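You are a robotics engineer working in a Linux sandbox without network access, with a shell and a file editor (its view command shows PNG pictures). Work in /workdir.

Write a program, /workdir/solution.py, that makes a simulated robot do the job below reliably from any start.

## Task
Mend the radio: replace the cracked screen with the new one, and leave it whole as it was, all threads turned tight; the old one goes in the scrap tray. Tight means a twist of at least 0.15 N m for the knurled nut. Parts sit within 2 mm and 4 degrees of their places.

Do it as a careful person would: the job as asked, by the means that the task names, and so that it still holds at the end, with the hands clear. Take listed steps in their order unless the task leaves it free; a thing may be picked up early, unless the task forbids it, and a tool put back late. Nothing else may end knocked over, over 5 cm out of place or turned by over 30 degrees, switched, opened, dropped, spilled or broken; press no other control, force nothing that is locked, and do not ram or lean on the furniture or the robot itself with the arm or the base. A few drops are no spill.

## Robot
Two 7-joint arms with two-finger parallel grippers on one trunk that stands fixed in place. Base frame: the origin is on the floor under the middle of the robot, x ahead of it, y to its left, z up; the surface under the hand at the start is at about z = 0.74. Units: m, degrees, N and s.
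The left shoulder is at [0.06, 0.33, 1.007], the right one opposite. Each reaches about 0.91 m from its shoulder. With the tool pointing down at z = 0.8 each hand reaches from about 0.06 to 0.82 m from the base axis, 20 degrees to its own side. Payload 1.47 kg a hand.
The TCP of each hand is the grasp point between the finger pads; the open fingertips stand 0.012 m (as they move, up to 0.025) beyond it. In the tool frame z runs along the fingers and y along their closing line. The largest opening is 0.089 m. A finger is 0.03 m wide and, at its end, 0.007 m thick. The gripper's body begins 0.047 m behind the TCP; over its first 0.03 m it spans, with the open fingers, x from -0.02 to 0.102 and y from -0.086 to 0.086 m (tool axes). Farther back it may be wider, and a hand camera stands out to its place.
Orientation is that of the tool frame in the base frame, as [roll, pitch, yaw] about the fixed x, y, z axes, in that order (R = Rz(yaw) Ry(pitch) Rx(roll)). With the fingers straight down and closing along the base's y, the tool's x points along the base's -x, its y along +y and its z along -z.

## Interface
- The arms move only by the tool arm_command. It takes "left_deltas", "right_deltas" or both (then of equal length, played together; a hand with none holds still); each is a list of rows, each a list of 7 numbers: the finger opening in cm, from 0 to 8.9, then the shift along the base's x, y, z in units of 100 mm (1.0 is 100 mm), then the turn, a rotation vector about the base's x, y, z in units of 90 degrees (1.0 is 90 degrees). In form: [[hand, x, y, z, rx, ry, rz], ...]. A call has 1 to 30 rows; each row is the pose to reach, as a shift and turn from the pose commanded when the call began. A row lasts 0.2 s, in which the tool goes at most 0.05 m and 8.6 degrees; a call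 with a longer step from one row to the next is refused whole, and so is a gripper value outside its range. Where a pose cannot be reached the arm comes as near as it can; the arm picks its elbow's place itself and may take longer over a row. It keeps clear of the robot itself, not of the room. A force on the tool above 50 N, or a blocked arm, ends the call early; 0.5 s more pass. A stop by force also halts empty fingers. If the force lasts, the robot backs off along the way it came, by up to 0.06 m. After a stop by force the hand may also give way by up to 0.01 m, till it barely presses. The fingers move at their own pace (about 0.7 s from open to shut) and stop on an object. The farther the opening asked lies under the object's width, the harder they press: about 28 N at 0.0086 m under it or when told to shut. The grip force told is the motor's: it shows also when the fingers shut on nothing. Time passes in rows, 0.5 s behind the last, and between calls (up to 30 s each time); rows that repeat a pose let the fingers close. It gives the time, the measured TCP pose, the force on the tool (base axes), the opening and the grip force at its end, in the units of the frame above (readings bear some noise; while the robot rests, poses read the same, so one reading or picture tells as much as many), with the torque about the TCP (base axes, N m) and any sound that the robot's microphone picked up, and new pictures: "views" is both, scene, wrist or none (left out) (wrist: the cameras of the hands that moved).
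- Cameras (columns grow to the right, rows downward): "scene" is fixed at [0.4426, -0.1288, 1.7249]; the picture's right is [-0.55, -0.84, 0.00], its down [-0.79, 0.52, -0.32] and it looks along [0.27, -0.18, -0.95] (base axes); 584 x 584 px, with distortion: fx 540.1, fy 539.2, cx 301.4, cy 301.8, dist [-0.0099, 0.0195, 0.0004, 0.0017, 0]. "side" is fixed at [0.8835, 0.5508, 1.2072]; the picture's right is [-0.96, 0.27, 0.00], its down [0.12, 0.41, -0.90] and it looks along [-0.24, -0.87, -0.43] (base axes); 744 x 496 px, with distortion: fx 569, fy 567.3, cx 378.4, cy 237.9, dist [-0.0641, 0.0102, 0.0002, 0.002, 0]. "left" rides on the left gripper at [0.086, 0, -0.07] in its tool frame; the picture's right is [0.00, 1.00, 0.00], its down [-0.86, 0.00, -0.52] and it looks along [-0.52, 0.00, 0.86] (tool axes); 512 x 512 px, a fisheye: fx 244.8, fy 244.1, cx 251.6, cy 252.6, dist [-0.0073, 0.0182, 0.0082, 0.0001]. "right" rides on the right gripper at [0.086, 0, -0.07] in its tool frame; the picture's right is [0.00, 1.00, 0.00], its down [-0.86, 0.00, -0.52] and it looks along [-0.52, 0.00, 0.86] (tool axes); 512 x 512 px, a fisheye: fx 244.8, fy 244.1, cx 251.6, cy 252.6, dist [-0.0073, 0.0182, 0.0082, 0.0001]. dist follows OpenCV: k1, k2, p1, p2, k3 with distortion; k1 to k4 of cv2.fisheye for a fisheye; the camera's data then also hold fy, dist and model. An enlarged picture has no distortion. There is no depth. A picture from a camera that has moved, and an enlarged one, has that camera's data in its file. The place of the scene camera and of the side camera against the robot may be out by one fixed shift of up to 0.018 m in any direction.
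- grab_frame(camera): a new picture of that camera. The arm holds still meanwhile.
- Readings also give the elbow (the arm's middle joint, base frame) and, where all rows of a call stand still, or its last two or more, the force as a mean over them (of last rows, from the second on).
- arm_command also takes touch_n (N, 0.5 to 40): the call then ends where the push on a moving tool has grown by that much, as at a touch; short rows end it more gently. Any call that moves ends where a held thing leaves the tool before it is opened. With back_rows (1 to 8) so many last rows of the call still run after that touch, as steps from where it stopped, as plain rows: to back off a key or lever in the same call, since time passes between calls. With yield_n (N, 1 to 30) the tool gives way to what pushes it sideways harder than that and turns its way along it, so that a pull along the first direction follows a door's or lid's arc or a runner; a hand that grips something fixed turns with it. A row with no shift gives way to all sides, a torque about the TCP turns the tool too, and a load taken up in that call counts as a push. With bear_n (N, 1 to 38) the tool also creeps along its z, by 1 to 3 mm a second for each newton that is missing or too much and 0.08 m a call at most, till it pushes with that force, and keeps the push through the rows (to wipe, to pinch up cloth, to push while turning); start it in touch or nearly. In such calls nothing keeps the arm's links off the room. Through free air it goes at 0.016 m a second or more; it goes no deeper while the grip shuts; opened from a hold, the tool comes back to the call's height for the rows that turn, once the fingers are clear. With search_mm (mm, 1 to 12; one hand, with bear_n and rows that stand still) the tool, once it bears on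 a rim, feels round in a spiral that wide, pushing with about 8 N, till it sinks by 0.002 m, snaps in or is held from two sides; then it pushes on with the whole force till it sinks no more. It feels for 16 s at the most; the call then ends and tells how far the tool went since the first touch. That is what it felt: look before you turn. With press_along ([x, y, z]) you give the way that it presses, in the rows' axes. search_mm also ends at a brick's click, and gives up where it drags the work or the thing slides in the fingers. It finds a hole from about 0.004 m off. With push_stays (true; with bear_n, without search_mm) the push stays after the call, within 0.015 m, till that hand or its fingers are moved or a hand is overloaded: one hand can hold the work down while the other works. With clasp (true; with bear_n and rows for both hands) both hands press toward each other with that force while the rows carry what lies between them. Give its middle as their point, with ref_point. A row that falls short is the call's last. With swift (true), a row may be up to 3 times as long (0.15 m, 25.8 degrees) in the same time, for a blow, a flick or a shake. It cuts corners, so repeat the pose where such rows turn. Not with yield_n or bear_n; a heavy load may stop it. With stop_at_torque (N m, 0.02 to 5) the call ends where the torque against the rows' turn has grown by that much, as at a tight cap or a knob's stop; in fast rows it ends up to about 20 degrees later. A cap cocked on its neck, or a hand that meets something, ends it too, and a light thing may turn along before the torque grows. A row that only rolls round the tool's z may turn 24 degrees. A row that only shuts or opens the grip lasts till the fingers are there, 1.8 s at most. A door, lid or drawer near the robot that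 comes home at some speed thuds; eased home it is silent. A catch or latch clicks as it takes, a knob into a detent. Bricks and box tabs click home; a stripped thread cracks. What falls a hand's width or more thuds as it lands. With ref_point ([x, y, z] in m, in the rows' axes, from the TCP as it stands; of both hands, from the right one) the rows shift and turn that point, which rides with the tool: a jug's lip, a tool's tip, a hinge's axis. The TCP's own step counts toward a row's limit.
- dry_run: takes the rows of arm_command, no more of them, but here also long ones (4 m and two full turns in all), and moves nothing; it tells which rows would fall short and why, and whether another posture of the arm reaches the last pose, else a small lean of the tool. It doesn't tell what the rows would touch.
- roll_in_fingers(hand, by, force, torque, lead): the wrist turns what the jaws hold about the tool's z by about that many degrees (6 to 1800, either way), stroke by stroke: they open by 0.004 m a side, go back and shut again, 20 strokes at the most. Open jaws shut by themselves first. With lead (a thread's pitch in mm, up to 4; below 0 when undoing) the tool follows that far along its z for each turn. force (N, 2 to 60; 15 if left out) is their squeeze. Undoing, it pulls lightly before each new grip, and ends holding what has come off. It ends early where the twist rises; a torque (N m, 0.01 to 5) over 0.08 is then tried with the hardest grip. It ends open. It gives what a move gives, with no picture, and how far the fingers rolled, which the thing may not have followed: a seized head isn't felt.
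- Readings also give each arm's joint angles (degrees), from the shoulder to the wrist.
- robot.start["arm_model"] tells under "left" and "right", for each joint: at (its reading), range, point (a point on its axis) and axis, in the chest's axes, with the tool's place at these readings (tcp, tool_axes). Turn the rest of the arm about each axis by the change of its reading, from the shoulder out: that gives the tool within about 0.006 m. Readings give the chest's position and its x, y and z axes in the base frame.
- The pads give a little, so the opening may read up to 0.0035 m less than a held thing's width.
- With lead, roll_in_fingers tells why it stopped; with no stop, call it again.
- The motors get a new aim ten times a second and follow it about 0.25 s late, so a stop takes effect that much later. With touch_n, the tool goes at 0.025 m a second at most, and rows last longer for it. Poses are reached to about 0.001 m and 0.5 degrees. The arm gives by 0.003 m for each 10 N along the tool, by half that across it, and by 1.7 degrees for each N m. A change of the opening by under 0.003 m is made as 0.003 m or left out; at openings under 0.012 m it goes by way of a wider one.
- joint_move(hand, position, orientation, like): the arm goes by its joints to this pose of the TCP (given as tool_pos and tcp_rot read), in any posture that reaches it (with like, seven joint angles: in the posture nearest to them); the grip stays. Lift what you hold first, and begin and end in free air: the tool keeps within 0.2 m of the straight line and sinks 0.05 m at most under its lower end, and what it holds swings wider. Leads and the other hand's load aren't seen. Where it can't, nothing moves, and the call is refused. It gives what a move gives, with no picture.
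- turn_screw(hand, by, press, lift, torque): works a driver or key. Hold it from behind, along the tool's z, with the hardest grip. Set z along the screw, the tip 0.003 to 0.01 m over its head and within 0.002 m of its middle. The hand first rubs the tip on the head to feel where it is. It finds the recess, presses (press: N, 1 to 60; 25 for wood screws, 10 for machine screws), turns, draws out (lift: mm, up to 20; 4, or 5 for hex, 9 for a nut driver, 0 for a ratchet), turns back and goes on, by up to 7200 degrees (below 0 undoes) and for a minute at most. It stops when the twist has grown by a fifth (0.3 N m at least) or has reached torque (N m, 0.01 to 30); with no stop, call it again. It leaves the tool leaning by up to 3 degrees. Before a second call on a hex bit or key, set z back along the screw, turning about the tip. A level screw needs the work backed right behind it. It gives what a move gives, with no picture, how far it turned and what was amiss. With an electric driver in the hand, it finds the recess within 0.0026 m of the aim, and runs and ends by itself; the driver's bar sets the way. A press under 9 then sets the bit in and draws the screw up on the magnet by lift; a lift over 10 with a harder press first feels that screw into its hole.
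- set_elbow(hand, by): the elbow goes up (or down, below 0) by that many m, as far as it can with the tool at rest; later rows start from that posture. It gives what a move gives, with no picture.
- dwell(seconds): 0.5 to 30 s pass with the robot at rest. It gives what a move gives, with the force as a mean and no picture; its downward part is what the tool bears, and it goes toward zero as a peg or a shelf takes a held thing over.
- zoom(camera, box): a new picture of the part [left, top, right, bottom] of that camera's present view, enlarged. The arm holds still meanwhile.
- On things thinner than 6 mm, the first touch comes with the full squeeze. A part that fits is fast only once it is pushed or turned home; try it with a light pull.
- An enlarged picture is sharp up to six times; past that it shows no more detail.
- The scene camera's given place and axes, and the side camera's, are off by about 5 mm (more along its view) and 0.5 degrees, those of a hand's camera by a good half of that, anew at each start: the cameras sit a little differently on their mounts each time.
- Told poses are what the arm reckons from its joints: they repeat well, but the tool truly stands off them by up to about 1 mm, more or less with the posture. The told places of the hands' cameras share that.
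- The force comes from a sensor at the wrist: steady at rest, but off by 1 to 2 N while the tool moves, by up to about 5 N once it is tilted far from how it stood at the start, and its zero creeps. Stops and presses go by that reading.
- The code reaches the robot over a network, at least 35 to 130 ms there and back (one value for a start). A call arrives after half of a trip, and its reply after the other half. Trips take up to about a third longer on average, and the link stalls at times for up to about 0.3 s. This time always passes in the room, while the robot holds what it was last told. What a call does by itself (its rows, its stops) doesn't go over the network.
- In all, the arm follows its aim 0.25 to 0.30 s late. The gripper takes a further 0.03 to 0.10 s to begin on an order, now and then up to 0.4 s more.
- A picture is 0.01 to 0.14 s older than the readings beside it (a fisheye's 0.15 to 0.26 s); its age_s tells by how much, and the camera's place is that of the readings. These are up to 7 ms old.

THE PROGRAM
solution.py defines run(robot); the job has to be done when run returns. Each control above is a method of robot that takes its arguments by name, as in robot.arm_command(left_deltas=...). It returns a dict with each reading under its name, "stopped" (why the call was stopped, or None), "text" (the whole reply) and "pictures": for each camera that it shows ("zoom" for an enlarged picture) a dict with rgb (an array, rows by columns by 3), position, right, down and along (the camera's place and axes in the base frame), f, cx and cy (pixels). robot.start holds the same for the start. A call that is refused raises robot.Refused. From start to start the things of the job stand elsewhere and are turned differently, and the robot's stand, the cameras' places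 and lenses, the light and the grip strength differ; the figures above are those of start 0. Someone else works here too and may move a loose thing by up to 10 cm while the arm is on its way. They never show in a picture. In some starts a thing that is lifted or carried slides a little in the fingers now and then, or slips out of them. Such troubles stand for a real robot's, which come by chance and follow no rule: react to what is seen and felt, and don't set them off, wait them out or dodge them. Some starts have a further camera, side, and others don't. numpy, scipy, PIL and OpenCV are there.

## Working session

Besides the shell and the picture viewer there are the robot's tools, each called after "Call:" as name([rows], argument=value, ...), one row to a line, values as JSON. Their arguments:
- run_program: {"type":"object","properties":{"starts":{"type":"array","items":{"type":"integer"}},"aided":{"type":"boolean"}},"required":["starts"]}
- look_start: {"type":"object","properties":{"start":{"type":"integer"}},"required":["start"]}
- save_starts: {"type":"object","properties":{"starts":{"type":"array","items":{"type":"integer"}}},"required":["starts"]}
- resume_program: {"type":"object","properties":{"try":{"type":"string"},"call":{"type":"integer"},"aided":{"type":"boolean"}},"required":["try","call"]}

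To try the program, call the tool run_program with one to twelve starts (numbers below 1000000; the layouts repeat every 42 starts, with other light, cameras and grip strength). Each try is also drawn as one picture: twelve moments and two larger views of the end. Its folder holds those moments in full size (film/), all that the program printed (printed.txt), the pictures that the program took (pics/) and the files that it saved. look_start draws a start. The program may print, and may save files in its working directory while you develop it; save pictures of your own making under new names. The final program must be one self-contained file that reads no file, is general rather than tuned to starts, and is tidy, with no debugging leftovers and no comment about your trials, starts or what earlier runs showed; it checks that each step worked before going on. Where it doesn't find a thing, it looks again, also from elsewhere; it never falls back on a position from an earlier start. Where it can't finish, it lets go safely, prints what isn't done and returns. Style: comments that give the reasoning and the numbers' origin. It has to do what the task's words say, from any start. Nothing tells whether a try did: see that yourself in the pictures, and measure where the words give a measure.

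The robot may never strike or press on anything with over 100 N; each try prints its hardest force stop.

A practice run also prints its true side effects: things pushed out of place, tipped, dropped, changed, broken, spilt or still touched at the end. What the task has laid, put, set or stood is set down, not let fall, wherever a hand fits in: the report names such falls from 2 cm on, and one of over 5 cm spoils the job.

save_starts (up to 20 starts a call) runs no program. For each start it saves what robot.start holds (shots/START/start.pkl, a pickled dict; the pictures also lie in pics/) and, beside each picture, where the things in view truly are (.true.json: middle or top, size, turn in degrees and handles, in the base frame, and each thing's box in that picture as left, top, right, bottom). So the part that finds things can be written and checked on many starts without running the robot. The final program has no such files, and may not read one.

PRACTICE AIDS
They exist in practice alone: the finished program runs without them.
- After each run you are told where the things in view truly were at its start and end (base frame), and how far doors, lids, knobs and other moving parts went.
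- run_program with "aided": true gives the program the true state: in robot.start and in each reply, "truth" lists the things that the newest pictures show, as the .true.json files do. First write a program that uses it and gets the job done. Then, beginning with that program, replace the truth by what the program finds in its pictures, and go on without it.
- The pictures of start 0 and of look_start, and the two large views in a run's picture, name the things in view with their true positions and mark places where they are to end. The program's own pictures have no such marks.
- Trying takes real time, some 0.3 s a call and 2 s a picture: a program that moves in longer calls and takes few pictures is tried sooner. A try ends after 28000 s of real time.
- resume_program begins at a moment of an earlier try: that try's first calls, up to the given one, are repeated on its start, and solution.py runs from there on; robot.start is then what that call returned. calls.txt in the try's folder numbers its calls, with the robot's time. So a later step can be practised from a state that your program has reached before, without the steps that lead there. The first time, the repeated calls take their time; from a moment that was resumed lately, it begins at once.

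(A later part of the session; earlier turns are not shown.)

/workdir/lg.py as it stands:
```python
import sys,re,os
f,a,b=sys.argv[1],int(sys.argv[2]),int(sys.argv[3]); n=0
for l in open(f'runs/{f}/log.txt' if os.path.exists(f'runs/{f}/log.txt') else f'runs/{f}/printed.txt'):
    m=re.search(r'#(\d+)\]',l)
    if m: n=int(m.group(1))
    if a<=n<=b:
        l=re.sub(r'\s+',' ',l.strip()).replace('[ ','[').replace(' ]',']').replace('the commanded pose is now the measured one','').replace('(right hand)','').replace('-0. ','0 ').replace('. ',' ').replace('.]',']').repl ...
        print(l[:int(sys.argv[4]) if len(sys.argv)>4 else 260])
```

```bash
cd /workdir && grep -n "step\|DROP" runs/032_start134/log.txt | tail -12; python lg.py 032_start134 285 365 220 | cut -c1-230
```

```text
188:  [ 293.0 #166] step take out the screen frame
209:  [ 323.8 #184] step put the cracked screen in the scrap tray
234:  [ 360.4 #207] step fit the new screen
245:DROP new screen lifting #217 (651.5 -31.2 773.5 | 0.0 0.0 117.2)
269:DROP new screen lifting #235 (651.7 -31.3 780.2 | 0.0 0.0 115.4)
306:  [ 452.7 #265] step fit the screen frame
319:DROP screen frame carrying #277 (435.6 -202.0 816.1 | 0.0 0.0 -74.6)
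373:  [ 549.1 #323] step fit the face plate
397:  [ 583.8 #345] step screw the left nut on tight
661:  [1095.6 #602] step free the hands
662:  [1095.6 #602] step take the right hand away
664:  [1098.1 #603] step take the left hand away
[487.8 #285] r move 7 [6.2 143.19 19.16 62.06 0.01 -0.03 -3.26] -> [539.9 -195 905.6] [179.8 -0.3 15.7] F [0.0 0.3 0.2] Mz 0.01 w 0.0619 g 0.0 j -32 13 50 9 |
[487.8 #286] recog BODY ranked<level_fits (554.9 -190.9 739.3 | 0.0 0.0 -74.9) d (0.0 0.3 -0.7 | 0.0 0.0 0.1) q 0.86 pic 286
[490.3 #287] r move 7 [6.2 -143.25 -19.23 -61.88 0.03 0.1 3.26] -> [397.5 -214.4 844] [179.8 -0.2 18.7] F [0.1 0.4 0.3] Mz 0.0 w 0.0619 g 0.0 j -30 -15 50 -12 |
[490.3 #288] recog FRAME ranked<level_fits (435.0 -201.1 740.6 | 0.0 0.0 -72.9) d (-0.1 0.4 0.6 | 0.0 0.0 -0.0) q 0.84 pic 288
[492.3 #289] r move 5 [8.2 37.99 13.22 0 0.04 0.08 -1.74] -> [435.2 -201 844.2] [-179.8 0.1 17.1] F [0.2 0.2 -0.1] Mz 0.0 w 0.0819 g 0.0 j -35 -4 54 -2 |
[492.3 #290] fit FRAME confirm<pick (435.2 -201.3 740.6 | 0.0 0.0 -72.9) d (0.3 0.1 0.0 | 0.0 0.0 -0.1) q 0.67 pic 290
[494.1 #291] r move 4 [8.2 -0.15 -0.34 -0.06 -0.05 -0.05 -0.06] -> [435.2 -201 844.2] [-179.8 0.1 17.1] F [0.0 0.0 0.0] Mz 0.0 w 0.0819 g 0.0 j -35 -4 54 -2 |
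[498.0 #292] r move 16 [8.2 -0.08 -0.12 -77.06 -0.05 -0.05 -0.01] {touch_n: 5} -> [434.6 -201 766.7] [-179.8 0.1 17.1] F [-0.1 0.4 0.1] Mz 0.01 w 0.0819 g 0.1 j -31 14 47 18 |
[499.9 #293] r set_fingers 1 [0 0 0 0 0 0 0] -> [434.4 -200.9 766.8] [179.7 0.0 17.2] F [0.0 0.4 0.2] Mz 0.01 w 0.0651 g 27.5 j -31 14 47 19 |
[502.6 #294] r move 10 [0 0 0 77 0 0 0] -> [434.5 -200.9 843.7] [179.7 0.0 17.2] F [-0.1 0.2 -0.5] Mz -0.01 w 0.0651 g 27.7 j -36 -4 56 -2 |
[502.6 #295] askew FRAME measure_hold<pick (434.0 -201.2 815.7 | 0.0 0.0 -72.8) d (-0.5 -0.9 -1.2 | 0.0 0.0 0.1) q 0.89 pic 295
[502.6 #295] spot screen frame (520.0 5.0 740.0 | 0.0 0.0 0.0)
[506.0 #296] r move 12 [0 85.53 206 0.04 -0.3 0.1 -70.98] -> [519.9 4.6 843.5] [179.8 -0.2 -53.6] F [0.0 0.2 0.1] Mz 0.01 w 0.0651 g 27.9 j 2 33 40 106 |
[506.0 #297] askew FRAME measure_hold<set_down (519.4 5.0 815.4 | 0.2 0.1 -143.7) d (0.1 -0.1 -0.0 | 0.0 0.0 -0.1) q 0.83 pic 297
[507.8 #298] r move 4 [0 0.34 -0.04 0.21 0.03 0.06 0] -> [519.9 4.6 843.5] [179.8 -0.2 -53.6] F [0.1 0.4 0.0] Mz 0.01 w 0.0651 g 27.8 j 2 33 40 106 |
[511.1 #299] r move 13 [0 0.22 -0.01 -63.82 0.03 0.06 -0.07] {touch_n: 4} -> [520.5 4.8 779.6] [179.4 0.3 -53.6] F [0.4 0.5 0.0] Mz 0.02 w 0.0651 g 27.5 j 5 39 35 108 |
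[513.7 #300] r move 11 [0 0 0 -20 0 0 0] {touch_n: 2.5} -> [520.9 4.7 767.1] [179.4 0.3 -53.6] F [0.3 0.6 0.8] Mz 0.0 w 0.0651 g 27.8 j 5 40 34 108 | stopped in row 10 : TOUCH
[514.9 #301] r move 4 [0 0 0 -7.01 0 0 0] {touch_n: 2.5} -> [520.9 4.8 767.2] [179.4 0.3 -53.6] F [0.1 0.6 0.4] Mz 0.01 w 0.0651 g 27.5 j 5 40 34 108 | stopped in row 2 : TOUCH
[516.0 #302] r set_fingers 1 [8.2 0 0 0 0 0 0] -> [520.9 4.8 767.2] [179.4 0.3 -54.1] F [0.0 0.7 0.2] Mz 0.01 w 0.0819 g 0.0 j 6 40 34 109 |
[517.5 #303] r move 4 [8.2 0 0 76.8 0 0 0] -> [520.9 4.5 844] [179.5 0.3 -54.2] F [0.1 0.3 0.1] Mz 0.01 w 0.0819 g 0.1 j 3 32 37 105 |
[521.2 #304] r move 15 [8.2 -32.96 -23.11 0 0.33 -0.05 89.88] -> [487.4 -18.5 844] [179.9 0.3 35.9] F [0.2 0.5 0.3] Mz 0.0 w 0.0819 g 0.0 j -14 33 57 23 |
[521.2 #305] recog FRAME ranked<level_fits (521.0 4.9 740.1 | 0.0 0.0 -143.7) d (-0.7 0.6 0.1 | 0.0 0.0 0.2) q 0.93 pic 305
[523.1 #306] r move 5 [6.2 33.38 23.45 0 0.08 -0.06 0.24] -> [520.8 4.9 843.4] [179.9 0.3 35.9] F [0.2 0.7 0.3] Mz 0.01 w 0.0619 g 0.0 j -7 39 53 23 |
[523.1 #307] fit FRAME confirm<pick (520.4 4.7 738.9 | 0.0 0.0 -143.7) d (0.6 -0.1 -1.2 | 0.0 0.0 0.0) q 0.96 pic 307
[524.9 #308] r move 4 [6.2 -0.03 0.11 0.18 0.08 -0.06 0.12] -> [520.7 5 843.4] [179.9 0.3 36.4] F [0.2 0.4 0.3] Mz 0.01 w 0.0619 g 0.1 j -7 39 53 22 |
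[528.8 #309] r move 16 [6.2 0.06 0.01 -76.82 0.08 -0.05 -0.04] {touch_n: 5} -> [521.1 4.7 767.2] [179.8 -0.1 36.4] F [0.0 0.7 0.2] Mz 0.01 w 0.0619 g 0.1 j -4 46 47 26 |
[530.5 #310] r set_fingers 1 [0 0 0 0 0 0 0] -> [521 4.8 767.5] [179.8 -0.2 36.4] F [0.0 0.5 0.0] Mz 0.01 w 0.0451 g 27.6 j -4 46 47 26 |
[533.2 #311] r move 10 [0 0 0 77 0 0 0] -> [520.7 4.7 844] [179.8 -0.1 36.4] F [0.3 0.3 -0.1] Mz 0.0 w 0.0451 g 28.2 j -8 40 54 23 |
[533.2 #312] askew FRAME measure_hold<pick (520.2 4.3 815.7 | 0.0 -0.1 -143.7) d (0.6 0.2 -0.8 | 0.0 0.0 0.0) q 0.92 pic 312
[536.6 #313] r move 12 [0 -10.57 -207.38 0.32 0.13 -0.27 68.94] -> [510.4 -202.4 844.8] [180.0 -0.3 105.2] F [0.3 0.5 -0.2] Mz 0.0 w 0.0451 g 27.9 j -56 37 78 -57 |
[536.6 #314] fit BODY confirm<confirm_radio (554.7 -191.1 739.4 | 0.0 0.0 -74.9) d (0.1 -0.3 0.2 | 0.0 0.0 -0.0) q 0.87 pic 314
[538.4 #315] r move 4 [0 -0.26 -0.1 -0.14 -0.01 -0.07 -0.03] -> [510.5 -202.3 844.9] [180.0 -0.3 105.2] F [0.3 0.3 -0.1] Mz 0.01 w 0.0451 g 27.7 j -56 37 78 -57 |
[538.4 #316] askew FRAME measure_hold<insert (510.5 -202.8 816.6 | -0.2 0.1 -74.9) d (-0.1 -0.1 0.0 | 0.0 0.0 0.0) q 0.90 pic 316
[540.3 #317] r move 4 [0 -0.04 -0.09 -0.21 -0.01 -0.07 -0.05] -> [510.4 -202.4 844.8] [179.5 -0.5 105.2] F [0.4 0.4 -0.3] Mz 0.01 w 0.0451 g 27.7 j -56 37 78 -57 |
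[542.4 #318] r move 7 [0 -0.07 -0.03 -32.71 -0.11 0.06 -0.02] {touch_n: 4} -> [510 -202.8 811.1] [179.5 -0.5 105.2] F [0.4 0.3 0.1] Mz 0.01 w 0.0451 g 27.6 j -52 39 72 -55 |
[545.5 #319] r move 14 [0 0 0 -26 0 0 -0] {touch_n: 3} -> [510.1 -202.8 793.6] [179.5 -0.4 105.2] F [0.2 0.5 0.6] Mz 0.01 w 0.0451 g 27.7 j -50 40 69 -54 | stopped in row 12 : TOUCH
[546.7 #320] r move 4 [0 0 0 -7.87 0 0 -0] {touch_n: 3} -> [510.1 -202.8 793.6] [179.5 -0.4 105.2] F [0.3 0.6 0.6] Mz 0.01 w 0.0451 g 27.8 j -50 40 69 -54 | stopped in row 3 : TOUCH
[547.8 #321] r set_fingers 1 [6.2 0 0 0 0 0 0] -> [510 -202.8 793.6] [179.5 -0.4 105.2] F [0.5 0.5 0.4] Mz 0.01 w 0.0619 g 0.0 j -50 40 69 -54 |
[549.1 #322] r move 3 [6.2 0 0 50.4 0 0 0] -> [510.8 -202.7 844] [179.7 -0.3 105.2] F [0.2 0.3 0.1] Mz 0.01 w 0.0619 g 0.1 j -56 36 77 -58 |
[549.1 #323] askew FRAME confirm<install (510.2 -203.1 764.7 | 0.0 0.0 -74.7) d (-0.0 -0.1 -0.8 | 0.0 0.0 0.2) q 0.96 pic 323
done: fit the screen frame
[549.1 #323] step fit the face plate
[553.2 #324] r move 15 [6.2 30.06 7.37 62 -0.08 0.3 -89.45] -> [539.9 -194.9 905.9] [179.8 -0.1 15.5] F [-0.2 0.2 -0.2] Mz 0.01 w 0.0619 g 0.1 j -45 20 66 16 |
[553.2 #325] recog BODY ranked<level_fits (554.7 -190.9 739.4 | 0.0 0.0 -75.0) d (-0.1 0.0 -0.6 | 0.0 0.0 -0.1) q 0.85 pic 325
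[556.2 #326] r move 10 [6.2 -149.82 -201.94 -9.97 0.06 0.03 -27.1] -> [390.6 -397.1 895.9] [179.8 0.0 -11.4] F [0.3 0.5 0.1] Mz 0.01 w 0.0619 g 0.1 j -59 -29 46 -20 |
[556.2 #327] recog PLATE ranked<level_fits (405.5 -400.0 740.1 | 0.0 0.0 -74.9) d (0.1 0.5 0.1 | 0.0 0.0 0.1) q 1.00 pic 327
[558.6 #328] r move 7 [3.1 18.93 -1.89 -51.97 0.06 0 26.59] -> [409 -398.4 843.8] [-179.8 -0.1 15.0] F [0.4 0.6 -0.1] Mz 0.01 w 0.0311 g 0.1 j -58 -14 48 -38 |
[558.6 #329] fit PLATE confirm<pick (405.0 -399.9 739.9 | 0.0 0.0 -74.8) d (-0.2 -0.5 -0.2 | 0.0 0.0 0.1) q 1.00 pic 329
[560.4 #330] r move 4 [3.1 -0.36 -0.11 0.06 -0.07 0.01 0.11] -> [409.1 -398.5 843.8] [-179.8 -0.1 15.0] F [0.3 0.8 0.1] Mz 0.01 w 0.0311 g 0.1 j -58 -14 48 -38 |
[563.5 #331] r move 12 [3.1 -0.07 -0.11 -59.94 -0.07 0.01 0.06] {touch_n: 5} -> [408.3 -398.8 784.3] [179.8 -0.1 15.4] F [0.3 0.3 0.1] Mz 0.01 w 0.0311 g 0.2 j -62 0 51 -26 |
[564.8 #332] r set_fingers 1 [0 0 0 0 0 0 0] -> [408.3 -398.8 784.4] [179.8 -0.1 15.4] F [-0.2 0.0 0.6] Mz 0.06 w 0.014 g 27.6 j -62 0 51 -26 |
[567.5 #333] r move 10 [0 0 0 76.39 0 0 0] -> [408.5 -398.8 860.7] [179.8 -0.1 15.4] F [0.5 0.3 -1.3] Mz 0.0 w 0.014 g 28.0 j -58 -18 47 -41 |
[567.5 #334] askew PLATE measure_hold<pick (405.2 -399.8 816.1 | 0.0 0.0 -74.7) d (-0.1 -0.0 -0.2 | 0.0 0.0 0.1) q 0.97 pic 334
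[570.8 #335] r move 11 [0 52.6 182.83 0.06 -0.17 -0.15 -0.09] -> [461.4 -216.1 860.7] [179.8 0.0 15.4] F [0.1 0.2 -0.9] Mz 0.01 w 0.014 g 27.7 j -64 -5 80 -5 |
[570.8 #336] fit BODY confirm<confirm_radio (554.9 -191.0 739.2 | 0.0 0.0 -75.0) d (0.1 0.2 -0.2 | 0.0 0.0 -0.0) q 0.92 pic 336
[573.4 #337] r move 8 [0 96.76 26.08 0.1 0.01 -0.03 -0.09] -> [558 -190.9 860.6] [179.8 -0.1 15.4] F [0.3 0.2 -0.8] Mz 0.0 w 0.014 g 27.6 j -110 -29 120 -21 |
[573.4 #338] askew PLATE measure_hold<insert (554.7 -191.9 816.1 | 0.0 0.0 -74.7) d (0.0 0.0 0.1 | 0.0 0.0 0.0) q 0.96 pic 338
[575.3 #339] r move 4 [0 0.04 0.32 -0.09 0 0 -0.12] -> [558.4 -190.3 860.6] [179.8 -0.1 14.9] F [0.1 0.3 -1.2] Mz 0.01 w 0.014 g 28.2 j -110 -29 120 -20 |
[577.4 #340] r move 7 [0 -0.06 0.11 -33.85 0 0 0.06] {touch_n: 4} -> [557.6 -189.5 826.2] [179.8 -0.1 14.9] F [0.3 0.4 -0.8] Mz 0.01 w 0.014 g 28.1 j -112 -33 123 -23 |
[580.4 #341] r move 13 [0 0 0 -25 0 0 0] {touch_n: 3} -> [558.6 -189.8 810.6] [179.9 -0.1 14.9] F [0.7 0.0 0.4] Mz -0.01 w 0.014 g 28.0 j -114 -34 126 -24 | stopped in row 11 : TOUCH
[581.6 #342] r move 5 [0 0 0 -8.89 0 0 0] {touch_n: 3} -> [558.7 -189.7 810.6] [179.9 -0.1 15.0] F [0.4 -0.1 0.6] Mz 0.04 w 0.014 g 27.8 j -114 -34 125 -24 | stopped in row 3 : TOUCH
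[582.7 #343] r set_fingers 1 [3.1 0 0 0 0 0 0] -> [558.8 -189.7 810.5] [179.9 -0.2 15.0] F [0.0 0.2 0.0] Mz 0.01 w 0.0311 g 0.0 j -114 -34 125 -24 |
[583.8 #344] r move 2 [3.1 0 0 33.4 0 0 0] -> [558 -189.3 843.8] [179.9 -0.2 15.0] F [0.4 0.4 -0.2] Mz 0.01 w 0.0311 g 0.1 j -111 -31 121 -22 |
[583.8 #345] askew PLATE confirm<install (555.2 -190.7 765.8 | 0.0 0.0 -75.0) d (-0.2 0.4 0.6 | 0.0 0.0 -0.0) q 1.00 pic 345
done: fit the face plate
[583.8 #345] step screw the left nut on tight
[586.2 #346] r move 6 [3.1 -17.77 -5.07 78 0.17 0.15 0.61] -> [540.1 -195.7 921.7] [179.8 0.0 15.5] F [0.5 0.5 0.4] Mz 0.01 w 0.0311 g 0.0 j -101 -20 111 -15 |
[586.2 #347] recog PLATE ranked<level_fits (555.0 -190.7 766.1 | 0.0 0.0 -75.1) d (-0.2 0.2 0.1 | 0.0 0.0 -0.1) q 0.98 pic 347
[588.6 #348] r move 7 [3.1 -124.5 27.19 -77.91 0.06 0.02 8.84] -> [415.4 -167.4 844] [179.8 0.0 24.5] F [0.3 0.2 0.3] Mz 0.01 w 0.0311 g 0.0 j -83 11 107 12 |
[588.6 #349] recog NUT ranked<level_fits (452.3 -151.6 739.4 | 0.0 0.0 17.8) d (0.0 -0.1 -0.6 | 0.0 0.0 0.0) q 1.00 pic 349
[591.5 #350] r move 7 [4.15 28.76 13.77 0 7.27 -18.64 -6.6] -> [444.8 -153.8 843.9] [-180.0 -20.0 17.8] F [0.5 0.3 0.0] Mz 0.0 w 0.0413 g 0.0 j -97 9 117 35 |
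[591.5 #351] fit NUT confirm<pick (452.1 -151.5 739.3 | 0.0 0.0 17.8) d (-0.1 0.1 -0.1 | 0.0 0.0 0.0) q 1.00 pic 351
[593.3 #352] r move 4 [4.15 -0.11 0.04 0.03 0 0 -0] -> [444.9 -153.7 844] [180.0 -20.1 17.8] F [0.6 0.5 -0.1] Mz 0.0 w 0.0413 g 0.0 j -97 9 117 35 |
[596.2 #353] r move 15 [4.15 -0.14 -0.08 -74.03 -0.01 0.03 0] {touch_n: 5} -> [445 -154 799] [179.8 -20.2 17.8] F [-1.2 -0.6 2.7] Mz -0.02 w 0.0416 g 0.2 j -101 -6 130 -1 | stopped in row 11 : TOUCH
[597.3 #354] r move 6 [4.15 -0.05 -0.03 -29.03 -0.01 0.03 0] {touch_n: 5} -> [445.4 -154.5 798.3] [179.7 -20.2 17.8] F [-2.4 -1.3 4.2] Mz -0.06 w 0.042 g 0.8 j -101 -6 131 -2 | stopped in row 2 : TOUCH
screw the left nut on tight: something is in the way of the fingers at the left nut
[598.9 #355] r move 4 [4.15 0 0 45.7 0 0 0] -> [444.8 -154.3 844.9] [-179.9 -19.9 17.8] F [0.6 0.4 -0.2] Mz -0.01 w 0.0413 g 0.1 j -90 12 109 40 |
[601.0 #356] r move 7 [4.15 96.06 -40.88 78 -5.78 19.18 -2.07] -> [541.2 -195.2 922.6] [179.9 0.2 15.6] F [0.2 0.4 0.1] Mz 0.01 w 0.0413 g 0.0 j -49 22 72 18 |
[601.0 #357] recog PLATE ranked<level_fits (555.1 -190.4 766.0 | 0.0 0.0 -75.1) d (-0.3 0.1 -0.0 | 0.0 0.0 -0.1) q 0.98 pic 357
[603.4 #358] r move 7 [4.15 -124.89 26.91 -78.18 0.05 -0.05 8.8] -> [415.8 -167.9 843.9] [-179.8 0.1 24.5] F [0.3 0.4 0.1] Mz 0.01 w 0.0413 g 0.0 j -76 17 100 18 |
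[603.4 #359] recog NUT ranked<level_fits (452.4 -151.4 739.5 | 0.0 0.0 17.8) d (0.1 -0.0 -0.5 | 0.0 0.0 0.0) q 1.00 pic 359
[606.4 #360] r move 7 [4.15 28.69 14.03 0.03 7.17 -18.71 -6.62] -> [444.1 -154.1 844] [179.8 -20.0 17.8] F [0.5 0.4 -0.1] Mz 0.0 w 0.0413 g 0.1 j -92 11 111 40 |
[606.4 #361] fit NUT confirm<pick (452.1 -151.5 739.7 | 0.0 0.0 17.8) d (-0.3 -0.0 0.2 | 0.0 0.0 0.0) q 1.00 pic 361
[608.1 #362] r move 4 [4.15 -0.05 -0.04 0 0.05 0.02 0.02] -> [444.1 -154.1 844] [179.8 -20.0 17.8] F [0.5 0.4 -0.1] Mz -0.01 w 0.0413 g 0.1 j -92 11 111 40 |
[611.7 #363] r move 15 [4.15 0.08 0.02 -74.03 0.05 0.02 0.02] {touch_n: 5} -> [443.9 -155.5 783] [179.7 -20.1 17.7] F [-2.5 -0.9 4.4] Mz -0.08 w 0.0416 g 1.0 j -115 -9 147 -12 | stopped in row 14 : TOUCH
[612.7 #364] r move 3 [4.15 0.01 0 -13.03 0.05 0.02 0.02] {touch_n: 5} -> [444.3 -156.1 782.5] [179.6 -20.2 17.6] F [-2.5 -1.8 6.2] Mz -0.1 w 0.042 g 1.9 j -115 -9 147 -12 | stopped in row 2 : TOUCH
screw the left nut on tight: something is in the way of the fingers at the left nut
[614.8 #365] r move 5 [4.15 0 0 61.5 0 0 0] -> [444.1 -154.2 844.5] [180.0 -20.0 17.8] F [0.2 0.1 -0.1] Mz 0.0 w 0.0413 g 0.1 j -32 -10 62 -8 |
```

```bash
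cd /workdir && python lg.py 032_start134 365 440 250 | cut -c1-300
```

```text
[614.8 #365] r move 5 [4.15 0 0 61.5 0 0 0] -> [444.1 -154.2 844.5] [180.0 -20.0 17.8] F [0.2 0.1 -0.1] Mz 0.0 w 0.0413 g 0.1 j -32 -10 62 -8 |
[616.9 #366] r move 7 [4.15 96.28 -40.43 78 -5.72 19.17 -2.02] -> [540.5 -194.6 922.6] [-179.6 0.0 15.7] F [0.1 0.4 0.0] Mz 0.0 w 0.0413 g 0.0 j -40 15 60 11 |
[616.9 #367] recog PLATE ranked<level_fits (557.2 -189.8 770.3 | 0.0 0.0 -75.3) d (-0.0 2.2 4.3 | 0.0 0.0 -0.2) q 0.43 pic 367
[619.4 #368] r move 5 [4.15 14.47 4.11 47.82 -0.12 -0.03 0.01] -> [555 -189.9 970.4] [-179.8 0.2 15.8] F [0.0 0.4 0.1] Mz 0.0 w 0.0413 g 0.0 j -38 15 59 10 |
[619.4 #369] cand PLATE 0.67(557 -190 766) 0.23(765 -308 766) 0.22(503 -298 766) 0.22(667 -160 766)
[621.8 #370] r move 4 [4.15 2.02 -0.15 -0.12 -0.04 -0.07 -0.08] -> [557.3 -189.9 970.3] [179.8 0.1 15.8] F [-0.2 0.3 0.2] Mz 0.01 w 0.0413 g 0.0 j -37 16 59 10 |
[621.8 #371] recog PLATE ranked<level_fits (557.1 -189.6 780.4 | 0.0 0.0 104.8) d (-0.7 0.3 14.4 | 0.0 0.0 179.8) q 0.47 pic 371
[625.8 #372] r move 12 [4.15 -227.13 -259.75 79.91 0.06 -0.04 -50.58] -> [330.3 -450.2 1050] [179.8 0.0 -34.9] F [0.3 0.3 0.3] Mz 0.0 w 0.0413 g 0.1 j -57 -40 23 -5 |
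[625.8 #373] cand PLATE 0.66(559 -194 766) 0.35(925 45 766) 0.27(909 -78 766) 0.26(431 -628 766)
[631.8 #374] r move 12 [4.15 229.91 256.06 -80 0.06 -0.01 50.09] -> [560 -194.3 970.3] [-179.9 0.0 15.5] F [-0.1 0.5 0.2] Mz 0.0 w 0.0413 g 0.0 j -40 17 62 11 |
[631.8 #375] recog PLATE ranked<level_fits (557.0 -189.7 780.5 | 0.0 0.0 104.7) d (-4.9 -1.8 14.5 | 0.0 0.0 179.7) q 0.47 pic 375
[637.0 #376] r move 12 [4.15 4.5 83.13 -0.09 19.82 -56.4 7.4] -> [564.3 -111.4 970] [179.9 -59.9 23.4] F [0.9 -0.4 -0.3] Mz 0.09 w 0.0413 g 0.0 j 30 3 -6 0 |
[637.0 #377] recog PLATE ranked<level_fits (918.3 39.8 772.2 | 0.0 0.0 -115.0) d (8.8 -4.5 6.2 | 0.0 0.0 -1.0) q 0.14 pic 377
[639.6 #378] r move 5 [4.15 22.87 -62.58 0 -1.4 3.89 -6.91] -> [587.4 -173.7 970.3] [-179.9 -55.4 16.4] F [0.6 -0.4 -0.3] Mz 0.07 w 0.0413 g 0.0 j 26 1 -9 0 |
[639.6 #379] recog PLATE ranked<level_fits (951.9 66.4 766.6 | 0.0 0.0 130.6) d (-26.6 -148.0 0.6 | 0.0 0.0 -43.4) q 0.07 pic 379
[644.7 #380] r move 17 [4.15 -155.34 -454.32 -0.09 11.08 56.56 -50.66] -> [432.1 -628 970] [-179.7 -0.1 -38.7] F [0.2 0.3 0.0] Mz 0.01 w 0.0413 g 0.1 j -53 1 15 0 |
[644.7 #381] recog PLATE ranked<level_fits (490.9 -769.5 766.1 | 0.0 0.0 -128.3) d (-144.4 -51.4 0.1 | 0.0 0.0 138.7) q 0.00 pic 381
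[648.3 #382] r move 10 [4.15 168.55 196.64 0 -10.07 -21.72 27.65] -> [600.5 -431.1 970.2] [-179.9 -23.9 -10.7] F [0.0 -0.1 0.1] Mz 0.0 w 0.0413 g 0.1 j -37 0 27 0 |
[648.3 #383] cand PLATE 0.32(470 -710 766) 0.30(557 -184 766) 0.29(887 -710 766) 0.29(938 -430 766)
[652.3 #384] r move 11 [4.15 -137.17 -272.59 -0.06 9.79 19.51 -31.8] -> [463.6 -704 969.7] [179.8 -2.2 -42.7] F [0.4 0.4 0.1] Mz -0.01 w 0.0413 g 0.2 j -57 14 16 3 |
[652.3 #385] recog PLATE ranked<level_fits (484.9 -711.3 766.1 | 0.0 0.0 -179.7) d (-14.9 1.3 0.1 | 0.0 0.0 0.3) q 0.14 pic 385
[657.3 #386] r move 17 [4.15 94.55 519.91 0.09 0.59 2.26 59.12] -> [557.4 -184.3 969.4] [-180.0 0.0 16.5] F [0.2 0.0 0.2] Mz -0.02 w 0.0413 g 0.1 j -25 12 45 7 |
[657.3 #387] recog PLATE ranked<level_fits (557.2 -190.0 780.4 | 0.0 0.0 104.7) d (5.6 -2.3 14.4 | 0.0 0.0 179.7) q 0.46 pic 387
[662.8 #388] r move 16 [4.15 2.05 -375.32 0.18 -4.23 -58.51 -37.48] -> [560.1 -558.8 969.9] [-179.7 -57.5 -24.9] F [0.0 -1.5 -0.8] Mz 0.16 w 0.0413 g 0.1 j 41 6 -71 17 |
[662.8 #389] recog PLATE ranked<level_fits (887.8 -705.4 766.0 | 0.0 0.0 -179.9) d (0.2 -4.6 0.0 | 0.0 0.0 0.1) q 0.12 pic 389
[666.0 #390] r move 8 [4.15 46.53 166.99 0.03 0.51 2.02 18.15] -> [605.9 -392.6 969.6] [-180.0 -55.5 -6.6] F [0.0 -1.3 -0.6] Mz 0.15 w 0.0413 g 0.1 j 57 2 -66 8 |
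[666.0 #391] recog PLATE ranked<level_fits (956.6 -446.8 765.6 | 0.0 0.0 0.5) d (15.7 -19.5 -0.4 | 0.0 0.0 -8.5) q 0.15 pic 391
[670.6 #392] r move 10 [4.15 -28.71 248.36 0.12 -3.02 26.01 25.84] -> [577.9 -144.3 970.3] [-179.8 -29.5 19.5] F [0.3 0.1 -0.2] Mz 0.0 w 0.0413 g 0.0 j 6 -1 13 0 |
[670.6 #393] cand PLATE 0.49(557 -190 766) 0.32(1008 -264 766) 0.26(940 98 766) 0.26(762 -304 766)
[674.0 #394] r move 8 [4.15 -19.68 -45.92 -0.09 -9.02 28.09 -3.91] -> [557.8 -190.1 970.6] [180.0 0.1 15.7] F [0.2 0.4 0.1] Mz -0.01 w 0.0413 g 0.0 j 5 9 11 1 |
[674.0 #395] recog PLATE ranked<level_fits (557.1 -189.9 780.6 | 0.0 0.0 104.7) d (-0.3 -0.9 14.6 | 0.0 0.0 179.7) q 0.47 pic 395
[678.0 #396] r move 12 [4.15 50.73 -101.77 -0.18 10.3 -59.36 -10.62] -> [608.5 -291.3 969.4] [-179.8 -60.1 4.0] F [0.5 -1.1 -0.6] Mz 0.14 w 0.0413 g 0.0 j 19 4 -16 2 |
[678.0 #397] recog PLATE ranked<level_fits (993.3 -410.2 772.8 | 0.0 0.0 -126.1) d (-103.4 -104.4 6.8 | 0.0 0.0 -165.1) q 0.13 pic 397
[681.5 #398] r move 9 [4.15 -54.02 202.21 0.18 0.4 -1.63 21.89] -> [554.6 -89.7 970.3] [179.9 -61.6 26.1] F [1.0 -0.5 -0.4] Mz 0.1 w 0.0413 g 0.0 j 30 4 -4 0 |
[681.5 #399] recog PLATE ranked<level_fits (1026.9 13.3 767.3 | 0.0 0.0 -109.1) d (-102.6 64.7 1.3 | 0.0 0.0 82.9) q 0.09 pic 399
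[685.3 #400] r move 10 [4.15 55.02 -220.12 -0.09 -6.87 27.54 -23.36] -> [610.2 -310.1 970.1] [179.8 -33.7 2.2] F [0.3 -0.1 -0.5] Mz 0.0 w 0.0413 g 0.1 j -7 -2 9 0 |
[685.3 #401] recog PLATE ranked<level_fits (819.2 -161.2 764.9 | 0.0 0.0 -132.6) d (-45.4 147.0 -1.1 | 0.0 0.0 -93.6) q 0.12 pic 401
[689.5 #402] r move 13 [4.15 -142.25 349.12 -0.03 7.8 -19.04 39.66] -> [467.2 39.7 969.8] [-179.7 -54.0 41.9] F [1.0 -0.4 0.1] Mz 0.11 w 0.0413 g 0.1 j 50 0 -8 0 |
[689.5 #403] cand PLATE 0.31(663 578 766) 0.31(925 74 766) 0.28(480 574 766) 0.28(925 382 766)
[692.8 #404] r move 7 [4.15 -102.82 88.49 0.06 9.94 -8.62 14.13] -> [364.6 128.2 969.9] [-179.7 -66.9 56.2] F [1.9 -0.2 0.1] Mz 0.22 w 0.0413 g 0.1 j 63 9 -7 2 |
[692.8 #405] recog PLATE ranked<level_fits (521.7 567.4 770.3 | 0.0 0.0 -137.1) d (93.2 108.1 4.3 | 0.0 0.0 87.9) q 0.04 pic 405
[696.6 #406] r move 11 [4.15 193.82 -225.49 0.03 -4.31 4.96 -31.35] -> [558.3 -97.2 969.7] [179.7 -60.5 25.3] F [0.8 -0.6 0.0] Mz 0.11 w 0.0413 g 0.1 j 44 4 -20 3 |
[696.6 #407] recog PLATE ranked<level_fits (1032.1 15.7 763.2 | 0.0 0.0 65.1) d (58.3 106.1 -2.8 | 0.0 0.0 155.1) q 0.16 pic 407
[700.8 #408] r move 13 [4.15 -266.65 266.19 0.09 1.69 -1.63 40.06] -> [291.5 168.7 969.8] [179.5 -62.5 65.4] F [1.6 0.1 0.3] Mz 0.19 w 0.0413 g 0.1 j 63 5 2 -1 |
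[700.8 #409] recog PLATE ranked<level_fits (508.1 727.9 766.0 | 0.0 0.0 -59.0) d (89.0 -128.7 -0.0 | 0.0 0.0 166.0) q 0.02 pic 409
[704.4 #410] r move 10 [4.15 193.18 -149.47 0.06 4.33 -3.27 -25.59] -> [485.1 19.1 969.7] [179.3 -67.9 40.2] F [1.2 -0.5 -0.3] Mz 0.17 w 0.0413 g 0.0 j 53 10 -14 3 |
[704.4 #411] recog PLATE ranked<level_fits (924.6 456.0 766.2 | 0.0 0.0 -90.3) d (-74.0 -1.4 0.2 | 0.0 0.0 -0.3) q 0.05 pic 411
[710.0 #412] r move 19 [4.15 -34.92 -469.24 0.09 -13.61 69.24 -49.6] -> [450 -450.1 970.4] [-179.8 -0.1 -17.2] F [-0.1 0.5 0.0] Mz -0.02 w 0.0413 g 0.2 j -57 -15 37 -8 |
[710.0 #413] cand PLATE 0.52(556 -182 766) 0.31(298 -708 766) 0.29(458 -710 766) 0.25(210 -780 766)
[714.0 #414] r move 11 [4.15 106 268.03 -0.12 -0.06 0.03 33.75] -> [556.4 -182.2 969.7] [180.0 0.1 16.3] F [0.3 0.2 0.3] Mz -0.01 w 0.0413 g 0.0 j -35 16 58 11 |
[714.0 #415] recog PLATE ranked<level_fits (557.3 -189.7 780.4 | 0.0 0.0 104.7) d (7.8 -0.7 14.4 | 0.0 0.0 179.7) q 0.47 pic 415
[719.2 #416] r move 18 [4.15 -258.12 -525.94 0.09 -0.01 -0.03 -74.32] -> [298.1 -707.8 970.3] [180.0 0.0 -57.6] F [0.7 0.2 0.1] Mz -0.01 w 0.0413 g 0.0 j -75 -4 17 -1 |
[719.2 #417] recog PLATE ranked<level_fits (153.3 -791.6 766.5 | 0.0 0.0 -140.8) d (148.8 75.9 0.5 | 0.0 0.0 36.2) q 0.02 pic 417
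[722.2 #418] r move 7 [4.15 159.77 -1.87 -0.09 -0.05 -0.04 14.07] -> [457.7 -709.4 970.1] [180.0 0.1 -43.7] F [0.3 0.3 -0.2] Mz -0.01 w 0.0413 g 0.1 j -67 17 27 5 |
[722.2 #419] recog PLATE ranked<level_fits (452.2 -716.8 766.4 | 0.0 0.0 -179.9) d (5.8 6.8 0.4 | 0.0 0.0 0.1) q 0.18 pic 419
[725.4 #420] r move 10 [4.15 -247.77 -70.31 -0.03 0.02 0.01 -27.88] -> [251.5 -757.8 967.7] [175.1 -3.4 -59.7] F [0.6 0.3 0.2] Mz -0.04 w 0.0413 g 0.1 j -78 -3 14 -1 | stops so far: 1 the hardest at 53 N / stopped in row 9 : the force on the tool pas
screw the left nut on tight: the right arm met something on its way
[730.0 #421] r move 19 [4.15 289.12 563.33 -45.7 6.26 1.42 75.52] -> [541.5 -193.7 922.4] [-179.0 1.0 14.0] F [0.3 0.4 0.2] Mz -0.02 w 0.0413 g 0.0 j -36 15 55 11 | stops so far: 1 the hardest at 53 N
[731.5 #422] r move 4 [4.15 -0.88 -0.77 -0.4 -0.71 -1.22 1.76] -> [540.5 -194.3 921.2] [-179.9 0.2 15.6] F [0.8 0.1 0.1] Mz -0.01 w 0.0413 g 0.1 j -36 14 55 10 | stops so far: 1 the hardest at 53 N
[731.5 #423] recog PLATE ranked<level_fits (557.1 -189.6 770.1 | 0.0 0.0 -75.3) d (-0.2 2.2 4.1 | 0.0 0.0 -0.2) q 0.42 pic 423
[734.0 #424] r move 5 [4.15 14.47 4.02 48.24 -0.01 -0.07 0.04] -> [554.8 -190.7 969.9] [180.0 0.0 16.1] F [0.0 0.4 0.0] Mz -0.02 w 0.0413 g 0.1 j -35 14 55 8 | stops so far: 1 the hardest at 53 N
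[734.0 #425] cand PLATE 0.66(557 -190 766) 0.23(711 -264 766) 0.22(505 -300 766) 0.22(687 -88 766)
[736.5 #426] r move 4 [4.15 2.08 0.09 0.03 0 0 -0.17] -> [556.9 -190.5 969.8] [180.0 0.0 16.1] F [0.2 0.4 0.1] Mz -0.01 w 0.0413 g 0.1 j -34 14 55 9 | stops so far: 1 the hardest at 53 N
[736.5 #427] recog PLATE ranked<level_fits (557.3 -189.9 780.3 | 0.0 0.0 104.7) d (-0.4 0.4 14.3 | 0.0 0.0 179.7) q 0.46 pic 427
[740.5 #428] r move 12 [4.15 -227.01 -259.57 80.06 0 0 -48.77] -> [329.7 -450.2 1049.9] [-179.9 -0.3 -32.8] F [0.1 0.3 0.1] Mz 0.0 w 0.0413 g 0.0 j -54 -40 21 -6 | stops so far: 1 the hardest at 53 N
[740.5 #429] cand PLATE 0.66(559 -194 766) 0.35(925 45 766) 0.27(895 -78 766) 0.26(429 -626 766)
[746.6 #430] r move 12 [4.15 230.09 256.06 -79.97 -0.02 0.1 48.13] -> [560.5 -194 969.8] [179.9 0.0 15.1] F [0.1 0.3 -0.1] Mz -0.01 w 0.0413 g 0.0 j -36 15 57 10 | stops so far: 1 the hardest at 53 N
[746.6 #431] recog PLATE ranked<level_fits (557.4 -189.6 780.5 | 0.0 0.0 104.7) d (-4.9 -1.4 14.5 | 0.0 0.0 179.7) q 0.47 pic 431
[751.6 #432] r move 12 [4.15 4.35 83.04 0.06 19.81 -56.4 7.54] -> [564.3 -110.6 970.6] [179.8 -59.6 23.5] F [0.7 -0.4 0.0] Mz 0.07 w 0.0413 g 0.1 j 17 3 6 -1 | stops so far: 1 the hardest at 53 N
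[751.6 #433] recog PLATE ranked<level_fits (925.9 44.9 766.8 | 0.0 0.0 -114.7) d (1.1 0.4 0.8 | 0.0 0.0 -0.7) q 0.14 pic 433
[754.2 #434] r move 5 [4.15 22.16 -60.42 -0.18 -1.74 4.83 -6.65] -> [586.4 -171.5 970.1] [-179.5 -54.7 16.5] F [0.7 -0.4 -0.1] Mz 0.07 w 0.0413 g 0.1 j 13 0 2 1 | stops so far: 1 the hardest at 53 N
[754.2 #435] recog PLATE ranked<level_fits (946.8 -229.3 764.5 | 0.0 0.0 72.5) d (-114.0 111.7 -1.5 | 0.0 0.0 -80.5) q 0.17 pic 435
[759.2 #436] r move 17 [4.15 -156.54 -454.66 -0.03 10.65 55.64 -51.04] -> [430 -626.1 970.4] [179.9 0.0 -38.5] F [0.3 0.5 0.2] Mz -0.01 w 0.0413 g 0.1 j -41 0 2 0 | stops so far: 1 the hardest at 53 N
[759.2 #437] recog PLATE ranked<level_fits (488.9 -766.7 766.0 | 0.0 0.0 -128.7) d (-137.4 -66.2 -0.0 | 0.0 0.0 144.3) q 0.00 pic 437
[762.7 #438] r move 10 [4.15 170.58 194.67 -0.12 -9.96 -21.81 27.59] -> [600.8 -431.1 969.7] [179.8 -23.6 -10.5] F [-0.2 -0.2 -0.3] Mz -0.01 w 0.0413 g 0.0 j -26 0 15 0 | stops so far: 1 the hardest at 53 N
[762.7 #439] cand PLATE 0.32(470 -710 766) 0.31(555 -184 766) 0.29(933 -432 766) 0.29(885 -710 766)
[766.7 #440] r move 11 [4.15 -137.26 -272.59 0.09 9.82 19.39 -31.85] -> [463.4 -704.1 970.3] [-179.9 -2.3 -42.9] F [-0.1 0.1 0.2] Mz -0.02 w 0.0413 g 0.1 j -45 13 3 0 | stops so far: 1 the hardest at 53 N
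```

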